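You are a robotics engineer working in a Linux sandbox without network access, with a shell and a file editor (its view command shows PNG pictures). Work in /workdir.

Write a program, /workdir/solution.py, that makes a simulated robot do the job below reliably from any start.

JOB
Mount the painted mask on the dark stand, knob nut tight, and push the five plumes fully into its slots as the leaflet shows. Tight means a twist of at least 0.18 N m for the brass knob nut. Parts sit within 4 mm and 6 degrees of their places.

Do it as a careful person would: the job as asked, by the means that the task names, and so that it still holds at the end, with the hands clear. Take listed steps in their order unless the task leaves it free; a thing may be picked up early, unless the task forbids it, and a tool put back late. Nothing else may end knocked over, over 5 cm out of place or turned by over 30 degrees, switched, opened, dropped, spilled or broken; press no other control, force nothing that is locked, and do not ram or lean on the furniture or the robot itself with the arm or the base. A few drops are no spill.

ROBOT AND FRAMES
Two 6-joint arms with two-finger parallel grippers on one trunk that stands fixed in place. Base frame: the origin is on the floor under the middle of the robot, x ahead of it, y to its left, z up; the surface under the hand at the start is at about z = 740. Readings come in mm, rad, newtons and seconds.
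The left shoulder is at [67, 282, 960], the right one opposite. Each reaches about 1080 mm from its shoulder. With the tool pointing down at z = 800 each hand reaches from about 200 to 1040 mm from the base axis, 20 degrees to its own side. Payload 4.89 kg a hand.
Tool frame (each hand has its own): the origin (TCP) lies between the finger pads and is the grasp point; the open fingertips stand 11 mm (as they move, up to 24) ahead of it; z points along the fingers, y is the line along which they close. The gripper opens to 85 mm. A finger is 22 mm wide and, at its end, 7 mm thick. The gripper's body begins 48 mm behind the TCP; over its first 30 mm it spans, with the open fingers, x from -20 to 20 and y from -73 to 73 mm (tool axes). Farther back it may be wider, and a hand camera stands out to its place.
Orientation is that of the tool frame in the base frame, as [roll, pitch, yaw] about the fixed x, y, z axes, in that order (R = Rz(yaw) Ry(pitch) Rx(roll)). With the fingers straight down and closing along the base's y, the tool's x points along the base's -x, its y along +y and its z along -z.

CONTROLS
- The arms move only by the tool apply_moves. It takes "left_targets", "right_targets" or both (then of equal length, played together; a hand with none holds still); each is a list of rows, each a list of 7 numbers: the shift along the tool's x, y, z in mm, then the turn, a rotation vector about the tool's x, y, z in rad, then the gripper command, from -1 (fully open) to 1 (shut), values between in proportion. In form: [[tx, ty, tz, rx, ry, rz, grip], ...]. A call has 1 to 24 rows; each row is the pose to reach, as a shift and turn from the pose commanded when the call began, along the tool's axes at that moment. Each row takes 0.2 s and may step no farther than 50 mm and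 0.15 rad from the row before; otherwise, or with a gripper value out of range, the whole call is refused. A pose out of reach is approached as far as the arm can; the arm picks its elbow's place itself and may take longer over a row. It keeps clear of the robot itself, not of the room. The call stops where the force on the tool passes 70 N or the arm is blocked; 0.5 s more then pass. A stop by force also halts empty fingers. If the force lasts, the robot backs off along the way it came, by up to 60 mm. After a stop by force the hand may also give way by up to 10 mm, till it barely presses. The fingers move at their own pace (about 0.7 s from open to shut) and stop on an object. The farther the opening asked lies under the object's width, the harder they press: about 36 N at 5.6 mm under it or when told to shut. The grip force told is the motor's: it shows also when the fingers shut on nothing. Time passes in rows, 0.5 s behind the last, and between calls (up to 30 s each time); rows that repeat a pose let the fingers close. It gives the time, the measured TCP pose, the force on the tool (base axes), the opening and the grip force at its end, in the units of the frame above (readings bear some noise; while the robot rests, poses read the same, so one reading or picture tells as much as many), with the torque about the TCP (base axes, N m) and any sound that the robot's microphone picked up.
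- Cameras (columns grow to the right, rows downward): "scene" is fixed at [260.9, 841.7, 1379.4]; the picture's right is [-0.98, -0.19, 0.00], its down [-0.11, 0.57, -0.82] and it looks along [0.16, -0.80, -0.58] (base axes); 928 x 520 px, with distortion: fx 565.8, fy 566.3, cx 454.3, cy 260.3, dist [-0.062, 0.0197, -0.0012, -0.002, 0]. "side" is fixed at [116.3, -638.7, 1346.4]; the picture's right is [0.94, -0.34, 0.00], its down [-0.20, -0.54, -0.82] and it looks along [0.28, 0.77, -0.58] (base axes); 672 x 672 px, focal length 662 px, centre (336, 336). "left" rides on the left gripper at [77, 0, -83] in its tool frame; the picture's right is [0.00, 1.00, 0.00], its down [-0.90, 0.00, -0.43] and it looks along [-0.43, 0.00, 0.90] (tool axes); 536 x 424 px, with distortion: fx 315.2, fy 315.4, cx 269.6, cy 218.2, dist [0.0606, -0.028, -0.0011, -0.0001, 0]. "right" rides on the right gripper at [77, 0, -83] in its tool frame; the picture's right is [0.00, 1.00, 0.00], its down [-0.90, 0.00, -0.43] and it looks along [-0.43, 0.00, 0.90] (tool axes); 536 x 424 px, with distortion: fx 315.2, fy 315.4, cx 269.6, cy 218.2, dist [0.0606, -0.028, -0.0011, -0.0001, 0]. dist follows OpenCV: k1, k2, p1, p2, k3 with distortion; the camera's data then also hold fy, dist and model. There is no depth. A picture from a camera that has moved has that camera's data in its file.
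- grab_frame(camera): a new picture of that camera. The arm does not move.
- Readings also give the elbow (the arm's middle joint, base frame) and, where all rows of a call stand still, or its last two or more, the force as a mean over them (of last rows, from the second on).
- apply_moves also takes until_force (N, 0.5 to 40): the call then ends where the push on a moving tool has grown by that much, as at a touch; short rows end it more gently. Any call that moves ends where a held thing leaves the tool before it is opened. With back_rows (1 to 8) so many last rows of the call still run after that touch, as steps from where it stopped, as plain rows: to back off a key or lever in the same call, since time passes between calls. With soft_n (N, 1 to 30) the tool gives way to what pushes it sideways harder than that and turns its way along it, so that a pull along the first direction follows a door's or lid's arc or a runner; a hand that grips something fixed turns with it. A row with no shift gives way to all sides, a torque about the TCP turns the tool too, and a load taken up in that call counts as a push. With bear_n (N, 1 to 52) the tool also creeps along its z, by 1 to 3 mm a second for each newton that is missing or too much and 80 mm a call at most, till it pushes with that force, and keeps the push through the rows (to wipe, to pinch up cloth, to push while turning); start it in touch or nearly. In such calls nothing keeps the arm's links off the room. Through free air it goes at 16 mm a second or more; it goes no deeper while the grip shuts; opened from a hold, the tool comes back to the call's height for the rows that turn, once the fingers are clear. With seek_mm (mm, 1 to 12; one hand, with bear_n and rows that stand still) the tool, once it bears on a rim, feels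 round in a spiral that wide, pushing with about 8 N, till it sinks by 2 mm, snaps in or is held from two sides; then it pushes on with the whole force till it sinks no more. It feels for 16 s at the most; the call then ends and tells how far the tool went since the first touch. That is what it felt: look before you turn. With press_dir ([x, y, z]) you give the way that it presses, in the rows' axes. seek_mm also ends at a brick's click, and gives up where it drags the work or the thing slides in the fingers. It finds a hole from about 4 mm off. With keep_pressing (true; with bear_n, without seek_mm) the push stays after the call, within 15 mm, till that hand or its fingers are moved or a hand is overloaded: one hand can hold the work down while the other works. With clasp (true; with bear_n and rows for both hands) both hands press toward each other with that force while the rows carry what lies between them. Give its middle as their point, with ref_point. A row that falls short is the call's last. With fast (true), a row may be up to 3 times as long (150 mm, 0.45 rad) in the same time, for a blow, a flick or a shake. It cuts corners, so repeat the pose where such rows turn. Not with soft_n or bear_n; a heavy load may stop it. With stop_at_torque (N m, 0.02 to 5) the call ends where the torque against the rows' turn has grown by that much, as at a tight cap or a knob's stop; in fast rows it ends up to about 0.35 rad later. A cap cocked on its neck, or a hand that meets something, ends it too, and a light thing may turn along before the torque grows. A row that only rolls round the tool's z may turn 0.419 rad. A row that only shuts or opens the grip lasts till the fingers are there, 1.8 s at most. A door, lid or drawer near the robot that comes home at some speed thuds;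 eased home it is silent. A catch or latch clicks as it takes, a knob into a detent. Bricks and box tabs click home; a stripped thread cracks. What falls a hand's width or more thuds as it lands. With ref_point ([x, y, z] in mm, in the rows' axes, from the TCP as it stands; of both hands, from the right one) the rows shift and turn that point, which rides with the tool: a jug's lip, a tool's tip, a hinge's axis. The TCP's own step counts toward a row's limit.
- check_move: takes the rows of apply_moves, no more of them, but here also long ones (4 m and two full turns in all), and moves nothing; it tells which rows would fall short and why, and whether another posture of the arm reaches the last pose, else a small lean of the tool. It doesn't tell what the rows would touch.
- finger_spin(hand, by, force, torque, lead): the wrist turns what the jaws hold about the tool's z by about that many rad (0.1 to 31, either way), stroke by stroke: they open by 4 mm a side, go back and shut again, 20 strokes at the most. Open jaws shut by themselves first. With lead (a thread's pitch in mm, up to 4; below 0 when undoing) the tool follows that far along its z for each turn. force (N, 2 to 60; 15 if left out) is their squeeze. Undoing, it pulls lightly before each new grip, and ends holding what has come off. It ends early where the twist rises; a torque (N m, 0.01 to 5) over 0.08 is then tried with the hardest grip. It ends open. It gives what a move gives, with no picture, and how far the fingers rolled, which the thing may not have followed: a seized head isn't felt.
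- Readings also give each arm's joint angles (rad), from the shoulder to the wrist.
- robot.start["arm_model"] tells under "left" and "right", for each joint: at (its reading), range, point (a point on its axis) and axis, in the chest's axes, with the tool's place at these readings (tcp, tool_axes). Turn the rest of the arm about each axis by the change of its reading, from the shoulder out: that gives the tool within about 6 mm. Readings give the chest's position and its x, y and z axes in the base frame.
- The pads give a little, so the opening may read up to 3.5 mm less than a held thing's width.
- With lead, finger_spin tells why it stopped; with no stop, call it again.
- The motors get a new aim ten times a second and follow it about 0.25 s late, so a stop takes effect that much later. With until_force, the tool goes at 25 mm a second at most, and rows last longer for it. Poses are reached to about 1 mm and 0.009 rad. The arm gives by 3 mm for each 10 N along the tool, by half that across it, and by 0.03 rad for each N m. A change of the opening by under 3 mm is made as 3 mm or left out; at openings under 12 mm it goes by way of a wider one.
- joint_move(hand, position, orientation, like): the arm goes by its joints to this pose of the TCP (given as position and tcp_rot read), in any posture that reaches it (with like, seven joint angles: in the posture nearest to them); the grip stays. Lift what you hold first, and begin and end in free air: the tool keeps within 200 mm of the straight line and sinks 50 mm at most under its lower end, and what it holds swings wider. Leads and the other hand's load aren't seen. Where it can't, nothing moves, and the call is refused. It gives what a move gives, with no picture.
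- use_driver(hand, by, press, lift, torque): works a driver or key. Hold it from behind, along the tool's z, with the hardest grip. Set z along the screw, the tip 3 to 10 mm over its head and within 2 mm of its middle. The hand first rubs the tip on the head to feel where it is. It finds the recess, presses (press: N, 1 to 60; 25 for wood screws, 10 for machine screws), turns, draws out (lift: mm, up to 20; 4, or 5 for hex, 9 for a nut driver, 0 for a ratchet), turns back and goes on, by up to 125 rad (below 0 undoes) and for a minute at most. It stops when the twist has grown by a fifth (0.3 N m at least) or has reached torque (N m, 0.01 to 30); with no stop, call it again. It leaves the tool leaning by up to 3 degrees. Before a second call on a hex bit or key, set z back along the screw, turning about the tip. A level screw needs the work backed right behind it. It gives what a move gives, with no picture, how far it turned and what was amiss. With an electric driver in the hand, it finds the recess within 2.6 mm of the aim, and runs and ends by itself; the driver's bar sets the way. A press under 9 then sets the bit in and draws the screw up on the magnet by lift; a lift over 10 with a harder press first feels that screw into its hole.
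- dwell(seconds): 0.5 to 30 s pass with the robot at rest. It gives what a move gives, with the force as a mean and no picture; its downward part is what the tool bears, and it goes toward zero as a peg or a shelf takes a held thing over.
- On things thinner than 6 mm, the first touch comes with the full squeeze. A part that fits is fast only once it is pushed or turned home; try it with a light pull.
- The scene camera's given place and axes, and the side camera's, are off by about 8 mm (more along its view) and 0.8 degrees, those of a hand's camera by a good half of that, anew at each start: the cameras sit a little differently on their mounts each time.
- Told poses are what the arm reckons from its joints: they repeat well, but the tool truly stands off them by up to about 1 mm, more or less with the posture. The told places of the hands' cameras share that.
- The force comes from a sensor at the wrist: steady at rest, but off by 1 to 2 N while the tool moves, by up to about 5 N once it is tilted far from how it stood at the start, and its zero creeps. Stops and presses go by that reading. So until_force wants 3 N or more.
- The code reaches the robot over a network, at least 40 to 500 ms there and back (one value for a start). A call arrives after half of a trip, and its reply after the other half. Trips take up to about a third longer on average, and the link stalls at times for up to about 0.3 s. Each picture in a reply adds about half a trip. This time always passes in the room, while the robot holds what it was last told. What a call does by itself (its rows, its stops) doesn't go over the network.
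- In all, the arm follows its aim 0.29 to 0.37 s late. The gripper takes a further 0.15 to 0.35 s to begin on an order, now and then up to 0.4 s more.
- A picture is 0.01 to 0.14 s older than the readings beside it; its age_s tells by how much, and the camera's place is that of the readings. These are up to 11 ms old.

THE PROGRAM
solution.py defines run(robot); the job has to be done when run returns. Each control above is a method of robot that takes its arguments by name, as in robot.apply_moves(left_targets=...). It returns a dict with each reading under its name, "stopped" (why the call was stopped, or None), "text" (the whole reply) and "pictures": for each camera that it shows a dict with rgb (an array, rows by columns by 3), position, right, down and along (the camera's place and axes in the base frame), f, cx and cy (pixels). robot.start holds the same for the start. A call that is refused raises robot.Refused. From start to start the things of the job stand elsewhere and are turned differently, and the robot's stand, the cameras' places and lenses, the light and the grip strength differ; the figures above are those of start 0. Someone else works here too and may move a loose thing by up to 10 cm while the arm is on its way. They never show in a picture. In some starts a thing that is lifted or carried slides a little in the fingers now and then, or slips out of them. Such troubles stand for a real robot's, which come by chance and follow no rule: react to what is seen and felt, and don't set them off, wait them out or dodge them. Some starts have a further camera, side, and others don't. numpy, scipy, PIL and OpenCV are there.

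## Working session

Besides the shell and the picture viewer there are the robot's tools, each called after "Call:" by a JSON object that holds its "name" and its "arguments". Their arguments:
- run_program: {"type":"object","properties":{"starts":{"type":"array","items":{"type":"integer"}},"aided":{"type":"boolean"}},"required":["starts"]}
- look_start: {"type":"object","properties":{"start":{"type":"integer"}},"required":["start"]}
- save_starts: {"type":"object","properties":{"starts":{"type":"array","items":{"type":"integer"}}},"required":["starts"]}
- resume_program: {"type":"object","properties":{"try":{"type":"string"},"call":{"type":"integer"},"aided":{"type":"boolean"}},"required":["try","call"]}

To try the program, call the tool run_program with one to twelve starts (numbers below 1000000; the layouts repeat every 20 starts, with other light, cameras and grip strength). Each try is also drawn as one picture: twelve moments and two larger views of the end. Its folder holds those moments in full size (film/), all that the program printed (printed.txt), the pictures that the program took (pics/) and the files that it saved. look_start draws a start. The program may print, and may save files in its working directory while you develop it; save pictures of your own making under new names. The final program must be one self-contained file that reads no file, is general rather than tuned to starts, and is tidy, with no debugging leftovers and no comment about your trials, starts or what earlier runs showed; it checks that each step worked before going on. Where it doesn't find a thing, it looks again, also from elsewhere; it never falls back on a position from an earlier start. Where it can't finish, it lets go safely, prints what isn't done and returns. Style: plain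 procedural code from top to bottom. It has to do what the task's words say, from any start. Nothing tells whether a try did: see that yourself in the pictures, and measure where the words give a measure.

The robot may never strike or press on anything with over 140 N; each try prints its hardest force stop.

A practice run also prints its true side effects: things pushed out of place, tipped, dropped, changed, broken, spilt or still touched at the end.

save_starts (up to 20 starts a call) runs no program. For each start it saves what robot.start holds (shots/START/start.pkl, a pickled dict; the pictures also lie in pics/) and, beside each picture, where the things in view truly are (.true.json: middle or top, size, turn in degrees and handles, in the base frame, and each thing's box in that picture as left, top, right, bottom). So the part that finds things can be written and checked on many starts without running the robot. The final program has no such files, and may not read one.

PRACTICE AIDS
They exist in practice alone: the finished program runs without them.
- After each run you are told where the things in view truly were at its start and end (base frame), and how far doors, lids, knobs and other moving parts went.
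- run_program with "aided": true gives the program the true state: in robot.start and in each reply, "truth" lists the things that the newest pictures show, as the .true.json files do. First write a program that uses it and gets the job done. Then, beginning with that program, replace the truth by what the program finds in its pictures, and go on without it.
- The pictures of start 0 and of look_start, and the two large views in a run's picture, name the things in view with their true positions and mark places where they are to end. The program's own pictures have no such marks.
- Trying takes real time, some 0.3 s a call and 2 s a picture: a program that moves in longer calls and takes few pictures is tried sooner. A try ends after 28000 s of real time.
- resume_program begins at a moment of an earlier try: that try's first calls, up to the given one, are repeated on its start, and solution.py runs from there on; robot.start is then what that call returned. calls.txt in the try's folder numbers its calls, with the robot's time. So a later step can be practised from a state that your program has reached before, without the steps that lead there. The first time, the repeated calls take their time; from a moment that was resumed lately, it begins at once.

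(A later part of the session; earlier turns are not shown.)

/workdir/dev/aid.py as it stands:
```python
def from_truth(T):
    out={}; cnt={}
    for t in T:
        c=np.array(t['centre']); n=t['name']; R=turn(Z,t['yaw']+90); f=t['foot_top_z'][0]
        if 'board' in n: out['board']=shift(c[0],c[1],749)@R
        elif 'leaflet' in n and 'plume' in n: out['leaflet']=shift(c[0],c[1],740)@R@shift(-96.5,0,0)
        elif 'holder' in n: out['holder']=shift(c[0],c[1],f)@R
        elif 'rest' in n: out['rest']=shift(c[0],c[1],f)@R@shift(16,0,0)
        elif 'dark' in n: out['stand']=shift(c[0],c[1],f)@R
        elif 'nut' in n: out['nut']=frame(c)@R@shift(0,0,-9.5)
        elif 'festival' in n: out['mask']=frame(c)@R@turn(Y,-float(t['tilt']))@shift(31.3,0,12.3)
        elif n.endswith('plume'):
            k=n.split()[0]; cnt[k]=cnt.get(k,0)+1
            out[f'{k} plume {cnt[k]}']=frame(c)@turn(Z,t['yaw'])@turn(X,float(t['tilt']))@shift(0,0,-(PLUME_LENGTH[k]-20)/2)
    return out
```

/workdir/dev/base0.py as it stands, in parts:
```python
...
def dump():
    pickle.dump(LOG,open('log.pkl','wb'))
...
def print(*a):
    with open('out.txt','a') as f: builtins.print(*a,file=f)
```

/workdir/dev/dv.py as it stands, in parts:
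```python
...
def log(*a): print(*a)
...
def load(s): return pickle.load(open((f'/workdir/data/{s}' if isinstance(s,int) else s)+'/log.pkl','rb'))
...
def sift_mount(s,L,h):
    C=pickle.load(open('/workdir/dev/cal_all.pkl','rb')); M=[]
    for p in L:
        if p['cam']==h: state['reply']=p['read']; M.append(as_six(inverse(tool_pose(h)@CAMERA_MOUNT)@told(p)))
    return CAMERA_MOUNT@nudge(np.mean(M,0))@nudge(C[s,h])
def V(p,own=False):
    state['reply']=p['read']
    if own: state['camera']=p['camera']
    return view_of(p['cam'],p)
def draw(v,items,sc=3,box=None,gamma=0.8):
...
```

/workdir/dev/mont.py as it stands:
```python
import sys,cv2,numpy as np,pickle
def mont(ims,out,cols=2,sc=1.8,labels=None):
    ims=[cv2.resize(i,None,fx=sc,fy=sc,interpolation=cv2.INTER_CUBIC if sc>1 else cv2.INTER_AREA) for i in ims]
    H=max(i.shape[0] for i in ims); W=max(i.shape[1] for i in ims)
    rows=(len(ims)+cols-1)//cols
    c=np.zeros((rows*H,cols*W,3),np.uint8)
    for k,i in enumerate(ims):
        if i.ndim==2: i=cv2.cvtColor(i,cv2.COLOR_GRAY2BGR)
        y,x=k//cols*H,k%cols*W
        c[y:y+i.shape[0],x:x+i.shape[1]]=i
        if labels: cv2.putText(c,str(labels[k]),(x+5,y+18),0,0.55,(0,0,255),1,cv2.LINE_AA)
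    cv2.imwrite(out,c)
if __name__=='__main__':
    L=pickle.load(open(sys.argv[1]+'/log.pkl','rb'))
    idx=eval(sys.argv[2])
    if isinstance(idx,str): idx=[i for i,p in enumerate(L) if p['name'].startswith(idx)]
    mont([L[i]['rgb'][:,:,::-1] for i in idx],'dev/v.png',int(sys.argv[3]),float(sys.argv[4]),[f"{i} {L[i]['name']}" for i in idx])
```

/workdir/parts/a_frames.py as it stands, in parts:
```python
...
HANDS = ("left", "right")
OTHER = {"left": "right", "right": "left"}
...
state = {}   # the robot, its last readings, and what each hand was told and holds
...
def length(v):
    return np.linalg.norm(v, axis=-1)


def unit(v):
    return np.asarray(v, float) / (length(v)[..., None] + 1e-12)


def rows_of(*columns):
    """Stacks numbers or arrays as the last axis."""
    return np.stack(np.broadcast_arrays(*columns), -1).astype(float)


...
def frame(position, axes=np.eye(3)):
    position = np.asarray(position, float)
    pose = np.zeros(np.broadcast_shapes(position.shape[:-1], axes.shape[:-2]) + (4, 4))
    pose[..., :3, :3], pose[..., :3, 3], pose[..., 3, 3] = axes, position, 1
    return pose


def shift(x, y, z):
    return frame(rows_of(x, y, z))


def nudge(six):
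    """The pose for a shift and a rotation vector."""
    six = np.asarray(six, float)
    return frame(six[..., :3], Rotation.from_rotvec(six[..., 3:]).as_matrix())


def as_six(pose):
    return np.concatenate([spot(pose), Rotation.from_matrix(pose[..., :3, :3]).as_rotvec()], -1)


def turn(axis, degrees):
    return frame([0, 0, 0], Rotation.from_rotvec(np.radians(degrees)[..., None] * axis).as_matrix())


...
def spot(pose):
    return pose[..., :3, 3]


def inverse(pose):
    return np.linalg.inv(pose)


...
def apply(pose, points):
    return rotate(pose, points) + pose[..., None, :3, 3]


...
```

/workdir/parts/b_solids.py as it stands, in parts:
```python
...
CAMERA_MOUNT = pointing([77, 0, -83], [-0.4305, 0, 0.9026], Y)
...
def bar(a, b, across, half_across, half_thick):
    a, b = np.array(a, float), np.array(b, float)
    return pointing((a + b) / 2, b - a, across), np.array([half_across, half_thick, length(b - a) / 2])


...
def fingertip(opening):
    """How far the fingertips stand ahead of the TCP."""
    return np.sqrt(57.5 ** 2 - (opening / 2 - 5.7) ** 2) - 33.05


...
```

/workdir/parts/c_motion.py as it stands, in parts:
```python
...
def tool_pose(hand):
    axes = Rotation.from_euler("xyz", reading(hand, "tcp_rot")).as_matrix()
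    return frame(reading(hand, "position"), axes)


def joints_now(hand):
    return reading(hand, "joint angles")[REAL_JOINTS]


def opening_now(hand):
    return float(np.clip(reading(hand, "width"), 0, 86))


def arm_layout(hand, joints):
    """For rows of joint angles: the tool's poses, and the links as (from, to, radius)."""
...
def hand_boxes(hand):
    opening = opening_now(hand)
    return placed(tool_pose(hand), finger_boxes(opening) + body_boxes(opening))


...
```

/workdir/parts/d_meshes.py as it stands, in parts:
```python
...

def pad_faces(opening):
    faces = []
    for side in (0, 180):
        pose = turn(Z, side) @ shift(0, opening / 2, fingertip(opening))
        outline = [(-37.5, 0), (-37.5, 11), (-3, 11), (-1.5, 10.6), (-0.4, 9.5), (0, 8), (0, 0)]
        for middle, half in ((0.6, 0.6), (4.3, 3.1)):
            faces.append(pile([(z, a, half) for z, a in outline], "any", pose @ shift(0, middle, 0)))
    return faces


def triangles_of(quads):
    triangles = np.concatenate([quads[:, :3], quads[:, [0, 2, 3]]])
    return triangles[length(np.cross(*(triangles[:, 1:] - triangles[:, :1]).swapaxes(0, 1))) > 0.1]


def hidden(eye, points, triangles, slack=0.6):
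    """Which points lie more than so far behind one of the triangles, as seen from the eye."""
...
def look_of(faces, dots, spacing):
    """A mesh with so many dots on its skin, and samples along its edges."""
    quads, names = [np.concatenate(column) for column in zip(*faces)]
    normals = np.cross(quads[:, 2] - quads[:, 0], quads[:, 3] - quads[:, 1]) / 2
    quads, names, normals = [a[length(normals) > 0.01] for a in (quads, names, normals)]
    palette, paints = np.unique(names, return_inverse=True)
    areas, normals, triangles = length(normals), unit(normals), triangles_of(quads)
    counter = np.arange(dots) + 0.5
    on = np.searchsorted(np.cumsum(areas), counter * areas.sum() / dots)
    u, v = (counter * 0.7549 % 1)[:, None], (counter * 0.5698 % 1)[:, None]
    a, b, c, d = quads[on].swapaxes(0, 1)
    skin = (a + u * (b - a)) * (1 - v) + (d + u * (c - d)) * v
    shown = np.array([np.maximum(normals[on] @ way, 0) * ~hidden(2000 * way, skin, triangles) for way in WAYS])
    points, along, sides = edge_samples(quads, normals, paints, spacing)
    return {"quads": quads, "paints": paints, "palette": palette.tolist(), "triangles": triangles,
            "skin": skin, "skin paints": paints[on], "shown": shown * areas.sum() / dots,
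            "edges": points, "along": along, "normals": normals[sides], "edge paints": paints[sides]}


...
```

View /workdir/dev/v.png

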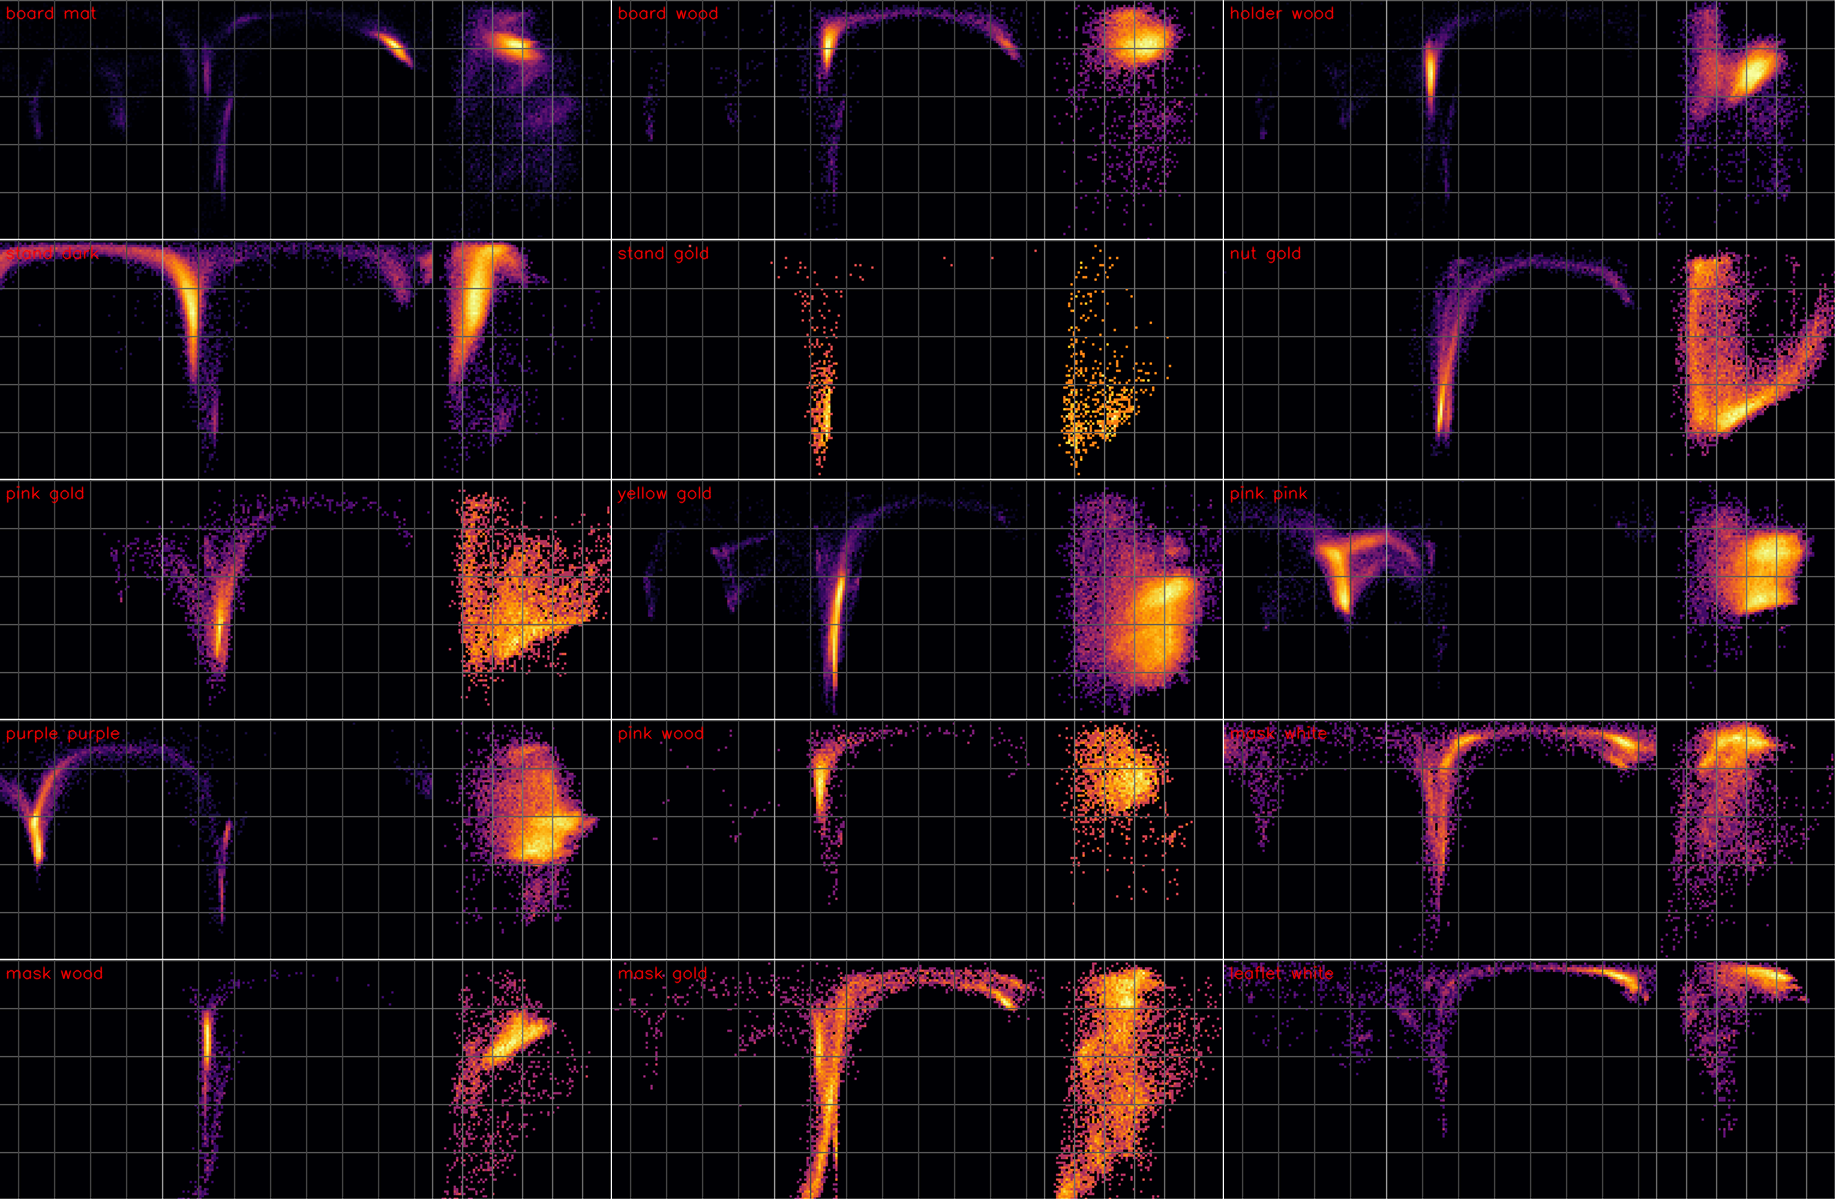

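```bash
cd /workdir && cat > parts/e_vision.py <<'E'
# ---------------------------------------------------------------- pictures

MAT_COLOUR = np.array([111.0, 124.0, 126.0])


def view_of(hand, picture):
    """A hand camera's picture without distortion, and how the arms stood for it."""
    lens = np.array([[picture["f"], 0, picture["cx"]], [0, picture.get("fy", picture["f"]), picture["cy"]], Z])
    size = picture["rgb"].shape[1::-1]
    maps = cv2.initUndistortRectifyMap(lens, np.array(picture.get("dist", np.zeros(5))), None, lens, size, cv2.CV_32F)
    image = cv2.remap(np.asarray(picture["rgb"]), *maps, cv2.INTER_CUBIC, borderMode=cv2.BORDER_REPLICATE)
    camera = state["camera"][hand]
    links = arm_layout(OTHER[hand], joints_now(OTHER[hand])[None])[1][3:]
    return {"hand": hand, "image": image * camera["gain"].astype(np.float32), "lens": lens, "size": np.array(size),
            "pose": tool_pose(hand) @ camera["mount"], "tools": {one: tool_pose(one) for one in HANDS},
            "opening": opening_now(hand),
            "robot": hand_boxes("left") + hand_boxes("right") + [bar(a[0], b[0], X + Y, r, r) for a, b, r in links]}


def project(view, points):
    """Pixels and depths of points in the base frame."""
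    local = apply(inverse(view["pose"]), points) @ view["lens"].T
    return local[..., :2] / np.maximum(local[..., 2:], 5), local[..., 2]


def inside(view, pixels, border=0):
    return ((pixels >= border) & (pixels <= view["size"] - 1 - border)).all(-1)


def sample(image, pixels):
    return cv2.remap(image, pixels.astype(np.float32), None, cv2.INTER_LINEAR, borderMode=cv2.BORDER_REPLICATE)


def mat_colour(image):
    """The commonest greyish colour in a picture, and the share of the picture that has it."""
    colours = cv2.resize(image, None, fx=0.2, fy=0.2, interpolation=cv2.INTER_AREA).reshape(-1, 3) + 1
    shades = rows_of(*(colours[:, ::2] / colours[:, 1:2]).T, np.log(colours[:, 1]) / 6)
    greyish = np.flatnonzero((shades[:, 0] < 1.08) & (shades[:, 1] > 0.8) & (colours[:, 1] > 55))[::10]
    if not len(greyish):
        return MAT_COLOUR, 0
    alike = cdist(shades[greyish], shades) < 0.03
    alike = alike[alike.sum(1).argmax()]
    return colours[alike].mean(0), alike.mean()


def ramp(values, zero, one):
    return np.clip((values - zero) / (one - zero), 0, 1)


def likeness(view, paint):
    """How much each pixel looks like a paint, from 0 to 1."""
    if "paints" not in view:
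        smooth = cv2.GaussianBlur(view["image"], (0, 0), 0.7)
        hue, rich, light = cv2.split(cv2.cvtColor(smooth, cv2.COLOR_RGB2HSV))
        hue = (hue + 130) % 360 - 130
        warm = ramp(hue, 18, 26) * ramp(hue, 75, 62)
        golden = ramp(rich + 0.02 * np.minimum(hue - 38, 8), 0.44, 0.58)
        mat = ramp(hue, 80, 130) * ramp(hue, 225, 210) * ramp(rich, 0.02, 0.06)
        wood = warm * (1 - golden) * ramp(rich, 0.12, 0.22) * ramp(light, 40, 70)
        paints = {
            "mat": mat, "wood": wood, "ground": np.maximum(mat, wood), "gold": warm * golden,
            "pink": ramp(hue, -65, -50) * ramp(hue, 12, -2) * ramp(rich, 0.18, 0.28) * ramp(light, 45, 70),
            "purple": ramp(hue, -122, -110) * ramp(hue, -50, -70) * ramp(rich, 0.12, 0.24),
            "dark": ramp(hue, -125, -95) * ramp(hue, 34, 26) * ramp(light * (1 + 1.5 * rich), 165, 135),
            "white": ramp(rich, 0.32, 0.2) * ramp(light, 35, 60) * (1 - mat * ramp(rich, 0.04, 0.08)),
            "any": np.full_like(mat, 0.5),
        }
        view["paints"] = {name: (255 * share).astype(np.uint8) for name, share in paints.items()}
    return view["paints"][paint] * np.float32(1 / 255)


# ---------------------------------------------------------------- fitting a mesh to edges

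def drawn_edges(view, look, pose, covers):
    """The edge samples that should show in a view, and which of their two faces do."""
    eye = spot(inverse(pose) @ view["pose"])
    facing = (look["normals"] * unit(eye - look["edges"])[:, None]).sum(-1) > 0.03
    sharp = (look["normals"].prod(1).sum(-1) < 0.85) | (np.ptp(look["edge paints"], axis=1) > 0)
    pixels, depth = project(view, apply(pose, look["edges"]))
    chosen = np.flatnonzero(facing.any(1) & (sharp | ~facing.all(1)) & inside(view, pixels, 4) & (depth > 30))
    chosen = chosen[~hidden(eye, look["edges"][chosen], look["triangles"])]
    chosen = chosen[~hidden(spot(view["pose"]), apply(pose, look["edges"][chosen]), covers, 4)]
    return chosen, facing[chosen]


def edge_profiles(view, look, pose, covers, offsets):
    """For each edge sample that shows: the edges found across it, and how it moves with the pose."""
    chosen, facing = drawn_edges(view, look, pose, covers)
    if not len(chosen):
        return np.zeros((0, len(offsets))), np.zeros((0, 6)), np.zeros(0), chosen
    points = look["edges"][chosen]
    pixels, depth = project(view, apply(pose, points))
    along = project(view, apply(pose, points + look["along"][chosen]))[0] - pixels
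    across = unit(along)[:, ::-1] * [1, -1]
    moved = project(view, apply(pose @ nudge(np.eye(6) / 1000), points))[0] - pixels
    slopes = 1000 * (moved * across).sum(-1).T
    lines = pixels[:, None] + offsets[:, None] * across[:, None]
    image = np.log(cv2.GaussianBlur(view["image"], (0, 0), 0.5) + 80)
    step = sum(way * sample(image, lines + (0.6 * way * across + k * unit(along))[:, None])
               for way in (1, -1) for k in (-1.2, 0, 1.2))
    step = (length(step) / 3).astype(np.float32)
    found = step / (step + 0.06) * (step / (cv2.dilate(step, np.ones((1, 5))) + 1e-6)) ** 3
    paints = np.array([sample(likeness(view, paint), lines) for paint in look["palette"]])
    for side, way in enumerate((3, -3)):
        own = paints[look["edge paints"][chosen, side], np.arange(len(chosen))]
        fits = (0.25 + 0.75 * np.roll(own, -way, 1)) * (1 - 0.4 * np.roll(own, way, 1))
        found *= np.where(facing[:, side, None], fits, 1) ** (1 / facing.sum(1, keepdims=True))
    return found, slopes, length(along) * np.sqrt(depth / 150) / 2, chosen


def fit_edges(sights, pose, spread, rounds=3):
    """Moves a pose, by about its spread, till the mesh lies on the edges in the views.

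    Sights are (view, look, covering triangles). Gives the pose and how well the edges fit.
    """
    spread, start, random = np.array(spread, float), pose, state["random"]
    for reach in (16, 6, 4, 4)[:rounds]:
        offsets = np.arange(-reach - 2, reach + 2.1, 0.5)
        parts = [edge_profiles(view, look, pose, covers, offsets) for view, look, covers in sights]
        found, slopes, weights, _ = [np.concatenate(column) for column in zip(*parts)]
        if len(found) < 12:
            return start, 0.0
        found[:, :3] = found[:, -3:] = 0
        so_far, best = as_six(inverse(start) @ pose), (-np.inf, np.zeros(6), 0.0)
        for attempt in range(14 if reach > 6 else 2):
            six = random.normal(0, spread) * min(attempt // 2, 3) / 3
            for width in (5, 3, 2, 1.4, 1, 0.7, 0.7)[(attempt % 2) * 2 + (reach <= 6) * 2:]:
                for _ in range(2):
                    misses = (offsets - (slopes @ six)[:, None]).astype(np.float32)
                    pull = found ** 2 * np.exp(-0.5 * np.minimum(misses ** 2 / width ** 2, 40))
                    held = pull.sum(1) + 1e-9
                    trust = weights * held / (held + 0.1) / (2 + 2 * width ** 2)
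                    wanted = 1.3 * (pull * misses).sum(1) / held
                    six = six + np.linalg.solve(slopes.T * trust @ slopes + np.diag(spread ** -2),
                                                slopes.T @ (trust * wanted) - (so_far + six) / spread ** 2)
            met = (found * np.exp(-np.minimum((offsets - (slopes @ six)[:, None]) ** 2, 40))).max(1) @ weights
            best = max(best, (met - (((so_far + six) / spread) ** 2).sum() / 2, six, met), key=lambda one: one[0])
        pose = pose @ nudge(best[1])
    return pose, best[2] / weights.sum()


def fit_mount(views):
    """Where a hand camera truly sits, from how it sees the finger pads."""
    sights = [(dict(view, pose=np.eye(4)), look_of(pad_faces(view["opening"], inverse(CAMERA_MOUNT)), 1, 0.8),
               np.zeros((0, 3, 3))) for view in views]
    error, fit = fit_edges(sights, np.eye(4), [3, 3, 5, 0.005, 0.005, 0.005], 4)
    return CAMERA_MOUNT @ inverse(error), fit


E
python3 - <<'E'
s=open('/workdir/parts/d_meshes.py').read()
s=s.replace("def pad_faces(opening):","def pad_faces(opening, tool=np.eye(4)):").replace("pose = turn(Z, side) @ shift(0, opening / 2","pose = tool @ turn(Z, side) @ shift(0, opening / 2")
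open('/workdir/parts/d_meshes.py','w').write(s)
E
cat > dev/t10.py <<'E'
from dv import *
R={h:[] for h in HANDS}; out={}
for s in range(19):
    L=load(s)
    for h,idx in (('left',(0,1,2)),('right',(9,10,11))):
        t0=time.time(); vs=[V(L[i]) for i in idx]
        M,fit=fit_mount(vs); S=sift_mount(s,L,h); d=as_six(M@inverse(S))*[1,1,1,57.3,57.3,57.3]; R[h].append(d)
        c,share=mat_colour(vs[0]['image']); out[s,h]=dict(mount=M,gain=MAT_COLOUR/c)
        print(s,h[0],d,'%.2f %.1fs'%(fit,time.time()-t0),c.round(),'%.2f'%share,[v['opening'] for v in vs])
for h in HANDS: print(np.median(R[h],0),np.std(R[h],0))
pickle.dump(out,open('dev/cal_pad.pkl','wb'))
E
python3 dev/t10.py
```

```text
0 l [-0.39  0.13  0.85  0.13  0.48  0.03] 0.26 0.9s [ 97. 107. 115.] 0.33 [85.3, 50.5, 18.3]
0 r [-0.13  0.    0.34 -0.02  0.32 -0.  ] 0.27 0.4s [100. 111. 110.] 0.21 [85.3, 50.5, 18.3]
1 l [-0.95 -0.29  0.54  0.1   0.18  0.02] 0.26 0.7s [115. 124. 123.] 0.29 [85.1, 50.4, 18.4]
1 r [-0.66 -0.13  0.2   0.03 -0.08 -0.04] 0.28 0.7s [ 97. 109. 113.] 0.22 [85.1, 50.4, 18.4]
2 l [-0.01 -2.39 -7.    0.03 -0.02  0.22] 0.20 0.9s [105. 117. 122.] 0.31 [85.2, 50.4, 18.5]
2 r [-0.79  0.23 -2.83 -0.04  0.09 -0.05] 0.21 0.5s [101. 111. 111.] 0.19 [85.2, 50.4, 18.5]
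3 l [-0.15  0.42  0.91  0.1   0.1   0.06] 0.27 0.8s [104. 115. 118.] 0.30 [85.2, 50.4, 18.5]
3 r [ 0.4   0.36 -0.97  0.08 -0.08 -0.07] 0.22 0.4s [103. 109. 111.] 0.19 [85.2, 50.4, 18.5]
4 l [-0.45 -0.97  1.07 -0.21  0.1  -0.03] 0.27 0.5s [113. 126. 128.] 0.33 [85.1, 50.4, 18.5]
4 r [-0.63 -0.13  0.22  0.02  0.26 -0.09] 0.26 1.0s [ 98. 107. 106.] 0.22 [85.1, 50.4, 18.5]
5 l [-0.55  0.08 -6.6   0.12 -0.41 -0.13] 0.20 1.0s [128. 139. 135.] 0.34 [85.2, 50.4, 18.4]
5 r [ 4.96 -1.74  1.85 -0.81  0.3   0.61] 0.12 0.9s [107. 109. 103.] 0.25 [85.2, 50.4, 18.0]
6 l [ 0.81 -0.58  1.22  0.09  0.59 -0.17] 0.26 0.6s [108. 113. 111.] 0.33 [85.3, 50.4, 18.4]
6 r [-0.84 -0.36 -8.73 -0.07 -0.26 -0.04] 0.20 0.9s [ 99. 108. 107.] 0.24 [85.3, 50.4, 18.4]
7 l [-0.29 -0.27  0.58 -0.03  0.25 -0.03] 0.25 0.9s [ 96. 114. 118.] 0.30 [85.2, 50.4, 18.3]
7 r [-0.34 -0.23  0.79  0.07 -0.08 -0.04] 0.27 0.5s [109. 106.  98.] 0.25 [85.2, 50.4, 18.3]
8 l [-0.83 -0.17  0.47  0.14 -0.02 -0.02] 0.27 0.4s [113. 122. 122.] 0.33 [85.2, 50.4, 18.4]
8 r [-0.19 -0.32  0.51 -0.07  0.11 -0.21] 0.25 0.5s [ 99. 110. 111.] 0.22 [85.2, 50.4, 18.0]
9 l [-0.14 -0.2   0.77 -0.26  0.75 -0.16] 0.25 0.7s [105. 112. 114.] 0.32 [85.2, 50.4, 18.4]
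9 r [ 0.03 -0.11  7.71  0.03  0.68  0.01] 0.20 0.4s [103. 110. 107.] 0.22 [85.2, 50.4, 18.4]
10 l [-0.24  0.45  1.16  0.11  0.36 -0.06] 0.26 0.5s [114. 125. 130.] 0.31 [85.2, 50.3, 18.4]
10 r [ 0.01 -0.16  0.37  0.01  0.39  0.12] 0.25 0.5s [ 91. 100.  96.] 0.24 [85.2, 50.3, 18.4]
11 l [-0.81 -0.08  0.68  0.04  0.05  0.05] 0.25 0.7s [105. 114. 112.] 0.32 [85.3, 50.4, 18.3]
11 r [-0.31  0.48  0.63 -0.02 -0.05 -0.07] 0.25 0.8s [ 96. 104. 102.] 0.25 [85.3, 50.4, 18.3]
12 l [-0.75  0.09  2.79  0.07 -0.04  0.01] 0.24 0.6s [103. 114. 116.] 0.32 [85.2, 50.4, 18.4]
12 r [ 0.89 -0.47  1.38  0.11 -0.12 -0.03] 0.25 0.6s [ 99. 108. 103.] 0.21 [85.2, 50.0, 18.0]
13 l [-1.01 -0.45  1.12 -0.14 -0.08 -0.07] 0.26 0.5s [ 99. 108. 111.] 0.27 [85.1, 50.4, 18.4]
13 r [-1.24 -6.27 10.97  0.12 -0.02  0.17] 0.13 0.5s [155. 144. 121.] 0.23 [85.1, 50.4, 17.9]
14 l [ 0.03  0.27  0.26 -0.04  0.64 -0.08] 0.26 0.4s [109. 115. 114.] 0.29 [85.2, 50.4, 18.3]
14 r [-0.61  0.51  0.27  0.05 -0.11  0.  ] 0.25 0.5s [100. 115. 117.] 0.27 [85.2, 50.4, 18.0]
15 l [-3.18 -4.27  2.04 -0.23  0.46  0.16] 0.24 0.5s [114. 125. 126.] 0.36 [85.0, 50.3, 18.3]
15 r [-1.05  0.08  2.33 -0.16  0.32 -0.16] 0.23 0.9s [ 90. 104. 107.] 0.23 [85.0, 50.3, 17.9]
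16 l [-0.26 -0.37  0.23  0.02  0.13  0.06] 0.24 0.8s [113. 111. 103.] 0.32 [85.3, 50.5, 18.3]
16 r [-0.18  0.18  0.27  0.06  0.13 -0.05] 0.27 0.4s [105. 111. 102.] 0.21 [85.3, 50.5, 18.3]
17 l [ 0.34  0.27  1.7   0.11 -0.34 -0.02] 0.26 0.9s [115. 124. 124.] 0.33 [85.2, 50.4, 18.4]
17 r [-0.88 -0.18  0.38  0.05 -0.   -0.03] 0.24 0.9s [ 98. 108. 107.] 0.25 [85.2, 50.0, 18.0]
18 l [-1.53 -1.25  1.    0.14  0.06  0.01] 0.26 1.0s [108. 117. 117.] 0.31 [85.0, 50.3, 18.3]
18 r [-0.51 -0.25  0.57 -0.02  0.27 -0.05] 0.27 0.6s [106. 116. 116.] 0.20 [85.0, 50.3, 18.3]
[-0.39 -0.2   0.85  0.07  0.1  -0.02] [0.81 1.1  2.48 0.13 0.31 0.1 ]
[-0.34 -0.13  0.38  0.02  0.09 -0.04] [1.29 1.45 3.73 0.2  0.23 0.16]
```

```bash
cd /workdir && python3 - <<'E'
s=open('parts/e_vision.py').read()
a=s.index('def fit_edges'); b=s.index('def fit_mount')
s=s[:a]+'''def best_shift(found, slopes, weights, offsets, spread):
    """Searches widely for the change of pose that puts most edge samples on edges."""
    random = state["random"]
    some = random.permutation(len(found))[:500]
    found, slopes, weights = found[some], slopes[some], weights[some] * weights.sum() / weights[some].sum()
    pool = random.normal(0, 1.3 * spread, (1500, 6))
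    pool[0] = 0
    for width in (3, 2.4, 1.8, 1.4, 1, 0.8, 0.6, 0.6):
        wide = cv2.GaussianBlur(found, (31, 1), 2 * width) * 2 * width
        columns = np.clip(2 * (pool @ slopes.T - offsets[0]) + 0.5, 0, len(offsets) - 1).astype(int)
        score = wide[np.arange(len(wide)), columns] @ weights - ((pool / spread) ** 2).sum(1) / 2
        best = pool[np.argsort(-score)[:int(25 * width)]]
        stiffness = 2 * slopes.T @ slopes / len(slopes) / width ** 2 + np.diag(4 / spread ** 2)
        jitter = random.normal(size=(800, 6)) @ np.linalg.inv(np.linalg.cholesky(stiffness))
        pool = np.concatenate([best, random.choice(best, 800) + jitter * random.random((800, 1))])
    return best[0]


def fit_edges(sights, pose, spread, reach=12):
    """Moves a pose, by about its spread, till the mesh lies on the edges in the views.

    Sights are (view, look, covering triangles). Gives the pose and how well the edges fit.
    """
    spread, start = np.array(spread, float), pose
    for span in (reach, reach / 2, 3):
        offsets = np.arange(-span - 2, span + 2.1, 0.5, dtype=np.float32)
        parts = [edge_profiles(view, look, pose, covers, offsets) for view, look, covers in sights]
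        found, slopes, weights, _ = [np.concatenate(column) for column in zip(*parts)]
        if len(found) < 12:
            return start, 0.0
        found[:, :3] = found[:, -3:] = 0
        so_far = as_six(inverse(start) @ pose)
        six = best_shift(found, slopes, weights, offsets, spread * span / reach) if span > 3 else np.zeros(6)
        for _ in range(8):
            misses = offsets - (slopes @ six)[:, None].astype(np.float32)
            near = found * np.exp(-np.minimum(misses ** 2 / 1.5, 40))
            pull = near.sum(1) + 1e-9
            trust = 0.5 * weights * pull ** 2 / (pull ** 2 + 0.2)
            wanted = 1.3 * (near * misses).sum(1) / pull
            six = six + np.linalg.solve(slopes.T * trust @ slopes + np.diag(spread ** -2),
                                        slopes.T @ (trust * wanted) - (so_far + six) / spread ** 2)
        pose = pose @ nudge(six)
    return pose, near.max(1) @ weights / weights.sum()


'''+s[b:]
s=s.replace("0.005, 0.005, 0.005], 4)","0.005, 0.005, 0.005], 36)")
s=s.replace('''    greyish = np.flatnonzero((shades[:, 0] < 1.08) & (shades[:, 1] > 0.8) & (colours[:, 1] > 55))[::10]
''','''    warmth = colours[:, 0] / colours[:, 2]
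    greyish = np.flatnonzero((warmth > 0.7) & (warmth < 1.25) & (colours[:, 1] > 60))[::10]
''').replace("alike[alike.sum(1).argmax()]","alike[np.argmax(alike.sum(1) / warmth[greyish] ** 3)]")
s=s.replace('''            "any": np.full''','''            "black": ramp(light, 80, 55), "steel": ramp(light, 45, 75) * ramp(rich, 0.3, 0.2),
            "any": np.full''')
open('parts/e_vision.py','w').write(s)
s=open('parts/d_meshes.py').read()
s=s.replace('''for middle, half in ((0.6, 0.6), (4.3, 3.1)):''','''for middle, half, paint in ((0.6, 0.6, "black"), (4.3, 3.1, "steel")):''').replace('''outline], "any", pose''','''outline], paint, pose''')
open('parts/d_meshes.py','w').write(s)
E
sed -i "s/^        print(s,h\[0\],d/        if abs(d).max()>1.5 or s in(13,16): print(s,h[0],d/" dev/t10.py; python3 dev/t10.py
```

```text
2 l [ 0.04 -2.41 -0.18 -0.1   0.39  0.15] 0.31 0.4s [106. 118. 122.] 0.30 [85.2, 50.4, 18.5]
12 r [ 1.16 -0.43  2.61  0.05  0.16  0.04] 0.27 0.5s [ 99. 108. 103.] 0.21 [85.2, 50.0, 18.0]
13 l [-0.95 -0.46  1.15 -0.15  0.06 -0.08] 0.30 0.9s [ 99. 109. 112.] 0.27 [85.1, 50.4, 18.4]
13 r [-0.58  0.05  0.14 -0.08  0.8  -0.1 ] 0.30 0.4s [ 88. 101. 105.] 0.18 [85.1, 50.4, 17.9]
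15 l [-3.36 -4.29  0.79 -0.26  0.24  0.12] 0.29 1.2s [114. 125. 126.] 0.36 [85.0, 50.3, 18.3]
16 l [ 0.14 -0.37  0.3   0.01  0.74  0.07] 0.28 0.5s [113. 111. 103.] 0.32 [85.3, 50.5, 18.3]
16 r [ 0.14  0.19  0.35  0.01  0.74 -0.06] 0.30 0.5s [106. 112. 102.] 0.21 [85.3, 50.5, 18.3]
18 l [-1.51 -1.26  1.02  0.09  0.12 -0.02] 0.29 0.6s [108. 117. 117.] 0.30 [85.0, 50.3, 18.3]
[-0.27 -0.21  0.71  0.03  0.24 -0.02] [0.87 1.11 0.41 0.13 0.36 0.08]
[-0.25 -0.09  0.55 -0.03  0.34 -0.06] [0.6  0.27 0.56 0.09 0.34 0.08]
```

```bash
cd /workdir && cat >> dev/dv.py <<'E'
def residuals(v,look,T,covers=np.zeros((0,3,3)),w=1.5):
    off=np.arange(-6,6.1,.5,dtype=np.float32); f,sl,wt,ch=edge_profiles(v,look,T,covers,off)
    if not len(ch): return np.zeros(0),np.zeros(0),sl,ch
    f[:,:3]=f[:,-3:]=0; k=np.clip((f*np.exp(-off**2/2/w**2)).argmax(1),2,len(off)-3); r=np.arange(len(k))[:,None]; kk=k[:,None]+np.arange(-2,3)
    return (f[r,kk]*off[kk]).sum(1)/(f[r,kk].sum(1)+1e-9),f[r[:,0],k],sl,ch
def use_cal(s):
    C=pickle.load(open('/workdir/dev/cal_pad.pkl','rb'))
    for h in HANDS: state['camera'][h].update(C[s,h])
E
cat > dev/t11.py <<'E'
from dv import *
D={}
for s in range(19):
    L=load(s); use_cal(s)
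    for h,idx in (('right',(9,10,11)),):
        vs=[V(L[i]) for i in idx]; S=sift_mount(s,L,h)
        sights=[(dict(v,pose=S),look_of(pad_faces(v['opening']),1,0.8),np.zeros((0,3,3))) for v in vs]
        T,fit=fit_edges(sights,np.eye(4),[1,1,1,1e-4,1e-4,1e-3],8)
        D.setdefault('T',[]).append(as_six(T))
        for k,(v,lk,_) in enumerate(sights):
            r,f,sl,ch=residuals(v,lk,T); P=lk['edges'][ch]; A=abs(lk['along'][ch]); Q=rows_of(P[:,0],abs(P[:,1])-v['opening']/2,P[:,2]-fingertip(v['opening']))
            for q,a,p,rr,ff in zip(Q,A,P,r,f):
                if a.max()>0.999:
                    key=tuple('*' if j==a.argmax() else round(float(q[j]),1)+0 for j in range(3)); D.setdefault(key,{}).setdefault((k,p[1]>0),[]).append((rr,ff))
T=np.array(D.pop('T')); print(T.mean(0),T.std(0))
for key,d in D.items(): print('%22s'%str(key),' | '.join('%d%s %5.2f~%.1f f%.2f'%(k[0],'LR'[int(k[1])],np.median(np.array(x)[:,0]),np.std(np.array(x)[:,0]),np.mean(np.array(x)[:,1])) for k,x in sorted(d.items())))
E
python3 dev/t11.py
```

```text
[ 0.08 -0.02 -0.43 -0.   -0.    0.  ] [0.57 0.31 0.51 0.   0.   0.  ]
   (-11.0, '*', -37.5) 0L  0.56~1.0 f0.35 | 0R  0.36~1.0 f0.36 | 1L  0.32~1.2 f0.25 | 1R  0.32~1.1 f0.30 | 2L  0.28~1.1 f0.19 | 2R  0.37~1.2 f0.26
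     ('*', 1.2, -37.5) 0L -0.00~0.6 f0.27 | 0R -0.01~0.3 f0.29 | 1L -0.00~0.3 f0.29 | 1R  0.01~0.6 f0.35 | 2L -0.01~0.8 f0.30 | 2R -0.06~0.9 f0.37
    (11.0, '*', -37.5) 0L -0.23~0.8 f0.34 | 0R -0.12~0.8 f0.33 | 1L -0.06~0.8 f0.35 | 1R -0.04~1.0 f0.32 | 2L  0.02~0.8 f0.35 | 2R  0.01~1.0 f0.31
     (-11.0, 0.0, '*') 0L  0.05~0.5 f0.88 | 0R -0.02~0.8 f0.72 | 1L  0.05~0.4 f0.69 | 1R  0.04~0.6 f0.41 | 2L  0.36~0.3 f0.51 | 2R -0.19~0.5 f0.32
      (11.0, 0.0, '*') 0L -0.41~0.9 f0.17 | 0R  0.36~0.9 f0.21 | 1L -0.45~0.7 f0.33 | 1R  0.40~0.8 f0.35 | 2L -0.07~0.5 f0.37 | 2R -0.00~0.6 f0.35
      (11.0, 1.2, '*') 0L  0.19~0.8 f0.34 | 0R -0.29~0.9 f0.36 | 1L  0.28~0.5 f0.37 | 1R -0.25~0.7 f0.40 | 2L  0.75~0.3 f0.38 | 2R -0.75~0.6 f0.39
     (10.6, '*', -1.5) 0L  1.20~1.3 f0.46 | 0R  1.28~1.3 f0.35 | 1L  1.93~1.1 f0.42 | 1R  0.90~1.4 f0.28 | 2L  1.50~1.1 f0.31 | 2R  1.08~1.1 f0.28
      (11.0, 7.4, '*') 0L -2.45~1.2 f0.68 | 0R -2.08~1.4 f0.65 | 1L -2.33~1.1 f0.64 | 1R -2.07~1.3 f0.61 | 2L -2.07~1.0 f0.64 | 2R -1.99~1.2 f0.65
     (-11.0, 1.2, '*') 2R  0.14~0.5 f0.43
```

```bash
cd /workdir && sed -i 's/((0.6, 0.6, "black"), (4.3, 3.1, "steel"))/((0.7, 0.7, "black"), (4.1, 2.7, "steel"))/' parts/d_meshes.py && python3 dev/t11.py && python3 dev/t10.py | tail -2; cat > dev/t12.py <<'E'
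from dv import *
L=load(4); use_cal(4); ims=[]
for i,x in ((9,0),(10,70),(11,140)):
    v=V(L[i]); ims.append(draw(v,[(look_of(pad_faces(v['opening']),1,1.5),v['tools']['right'],(0,0,255))],7,gamma=0.5)[260*7:400*7,(x+60)*7:(x+155)*7])
mont(ims,'dev/v.png',3,0.8)
E
python3 dev/t12.py
```

```text
[ 0.04  0.02 -0.13 -0.   -0.    0.  ] [0.48 0.27 0.33 0.   0.   0.  ]
   (-11.0, '*', -37.5) 0L  0.54~0.9 f0.38 | 0R  0.38~0.9 f0.38 | 1L  0.34~0.9 f0.30 | 1R  0.31~0.8 f0.35 | 2L  0.35~1.0 f0.23 | 2R  0.17~0.9 f0.30
     ('*', 1.4, -37.5) 0L  0.00~0.2 f0.28 | 0R  0.02~0.4 f0.29 | 1L  0.00~0.3 f0.30 | 1R  0.02~0.5 f0.36 | 2L -0.00~0.5 f0.30 | 2R  0.04~0.5 f0.36
    (11.0, '*', -37.5) 0L -0.26~0.4 f0.41 | 0R -0.12~0.3 f0.43 | 1L -0.23~0.4 f0.41 | 1R -0.21~0.5 f0.38 | 2L -0.08~0.3 f0.41 | 2R -0.17~0.6 f0.36
     (-11.0, 0.0, '*') 0L  0.45~0.1 f0.89 | 0R -0.39~0.4 f0.74 | 1L  0.22~0.2 f0.69 | 1R -0.09~0.4 f0.41 | 2L  0.47~0.3 f0.51 | 2R -0.22~0.6 f0.33
      (11.0, 0.0, '*') 0L -0.15~0.6 f0.17 | 0R -0.01~0.5 f0.22 | 1L -0.17~0.5 f0.33 | 1R  0.14~0.5 f0.35 | 2L -0.01~0.5 f0.37 | 2R  0.00~0.3 f0.36
      (11.0, 1.4, '*') 0L  0.20~0.2 f0.35 | 0R -0.32~0.2 f0.38 | 1L  0.06~0.2 f0.37 | 1R -0.03~0.2 f0.41 | 2L  0.33~0.3 f0.38 | 2R -0.28~0.3 f0.40
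     (10.6, '*', -1.5) 0L  2.18~1.1 f0.48 | 0R  1.71~1.4 f0.38 | 1L  1.84~0.6 f0.43 | 1R  1.65~1.0 f0.30 | 2L  1.73~0.8 f0.33 | 2R  1.56~1.0 f0.29
      (11.0, 6.8, '*') 0L -0.44~0.3 f0.78 | 0R -0.32~0.3 f0.72 | 1L -0.57~0.3 f0.73 | 1R -0.55~0.4 f0.69 | 2L -0.29~0.4 f0.70 | 2R -0.28~0.4 f0.70
     (-11.0, 1.4, '*') 2R -0.03~0.1 f0.48
[-0.02 -0.21  0.42  0.05  0.44 -0.01] [0.82 1.11 0.39 0.11 0.18 0.08]
[ 0.09 -0.12  0.08 -0.01  0.36 -0.05] [0.47 0.27 0.32 0.05 0.19 0.04]
```

View /workdir/dev/v.png

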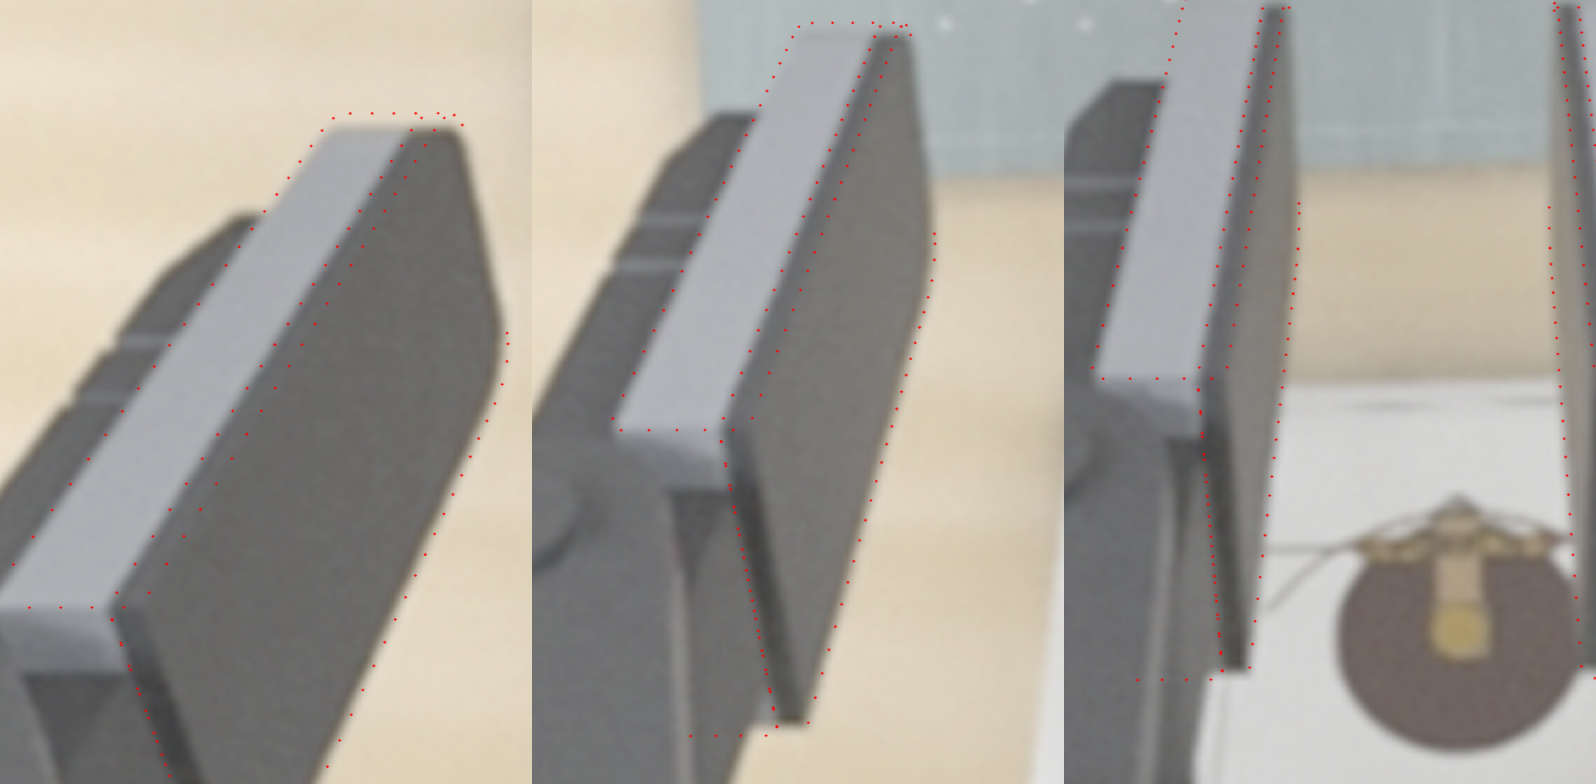

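```bash
cd /workdir && python3 - <<'E'
s=open('parts/d_meshes.py').read()
s=s.replace('[(-37.5, 0), (-37.5, 11), (-3, 11), (-1.5, 10.6), (-0.4, 9.5), (0, 8), (0, 0)]','[(-37.5, 0), (-37.5, 10.9), (-5, 10.9), (-3.1, 10.6), (-1.5, 9.6), (0, 6.5), (0, 0)]').replace('((0.7, 0.7, "black"), (4.1, 2.7, "steel"))','((0.75, 0.65, "black"), (4.05, 2.65, "steel"))')
open('parts/d_meshes.py','w').write(s)
E
python3 dev/t11.py | cut -c1-130; python3 dev/t10.py | tail -2
```

```text
[ 0.1   0.03 -0.12 -0.   -0.    0.  ] [0.48 0.27 0.33 0.   0.   0.  ]
   (-10.9, '*', -37.5) 0L  0.15~0.8 f0.38 | 0R  0.04~0.8 f0.38 | 1L  0.10~0.9 f0.30 | 1R -0.01~0.8 f0.35 | 2L  0.12~1.0 f0.22 | 2R
     ('*', 1.4, -37.5) 0L -0.01~0.2 f0.28 | 0R  0.03~0.4 f0.29 | 1L -0.00~0.3 f0.30 | 1R  0.02~0.5 f0.35 | 2L  0.00~0.4 f0.30 | 2R
    (10.9, '*', -37.5) 0L -0.31~0.3 f0.42 | 0R -0.17~0.3 f0.44 | 1L -0.28~0.4 f0.42 | 1R -0.25~0.4 f0.38 | 2L -0.13~0.3 f0.41 | 2R
     (-10.9, 0.1, '*') 0L -0.04~0.1 f0.89 | 0R  0.11~0.4 f0.74 | 1L -0.15~0.2 f0.69 | 1R  0.31~0.4 f0.41 | 2L  0.14~0.3 f0.52 | 2R
      (10.9, 0.1, '*') 0L -0.30~0.7 f0.17 | 0R  0.22~0.4 f0.22 | 1L -0.43~0.3 f0.33 | 1R  0.42~0.2 f0.36 | 2L -0.22~0.5 f0.37 | 2R
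      (10.9, 1.4, '*') 0L  0.32~0.2 f0.35 | 0R -0.39~0.2 f0.38 | 1L  0.11~0.2 f0.37 | 1R -0.07~0.2 f0.41 | 2L  0.36~0.3 f0.38 | 2R
      (9.6, '*', -1.5) 0L  0.13~0.5 f0.48 | 0R  0.12~0.5 f0.41 | 1L -0.12~0.4 f0.39 | 1R  0.18~0.7 f0.36 | 2L -0.18~0.6 f0.33 | 2R
      (10.9, 6.7, '*') 0L -0.05~0.2 f0.80 | 0R  0.04~0.3 f0.75 | 1L -0.22~0.3 f0.75 | 1R -0.21~0.3 f0.72 | 2L  0.02~0.3 f0.73 | 2R
     (10.6, '*', -3.1) 1L -0.24~0.3 f0.47 | 1R  0.51~0.6 f0.40 | 2L -0.10~0.6 f0.38 | 2R  0.34~0.6 f0.38
[-0.16 -0.21  0.37  0.06  0.15 -0.02] [0.8  1.11 0.39 0.1  0.09 0.07]
[-0.01 -0.12  0.06  0.01  0.16 -0.03] [0.47 0.27 0.33 0.05 0.1  0.04]
```

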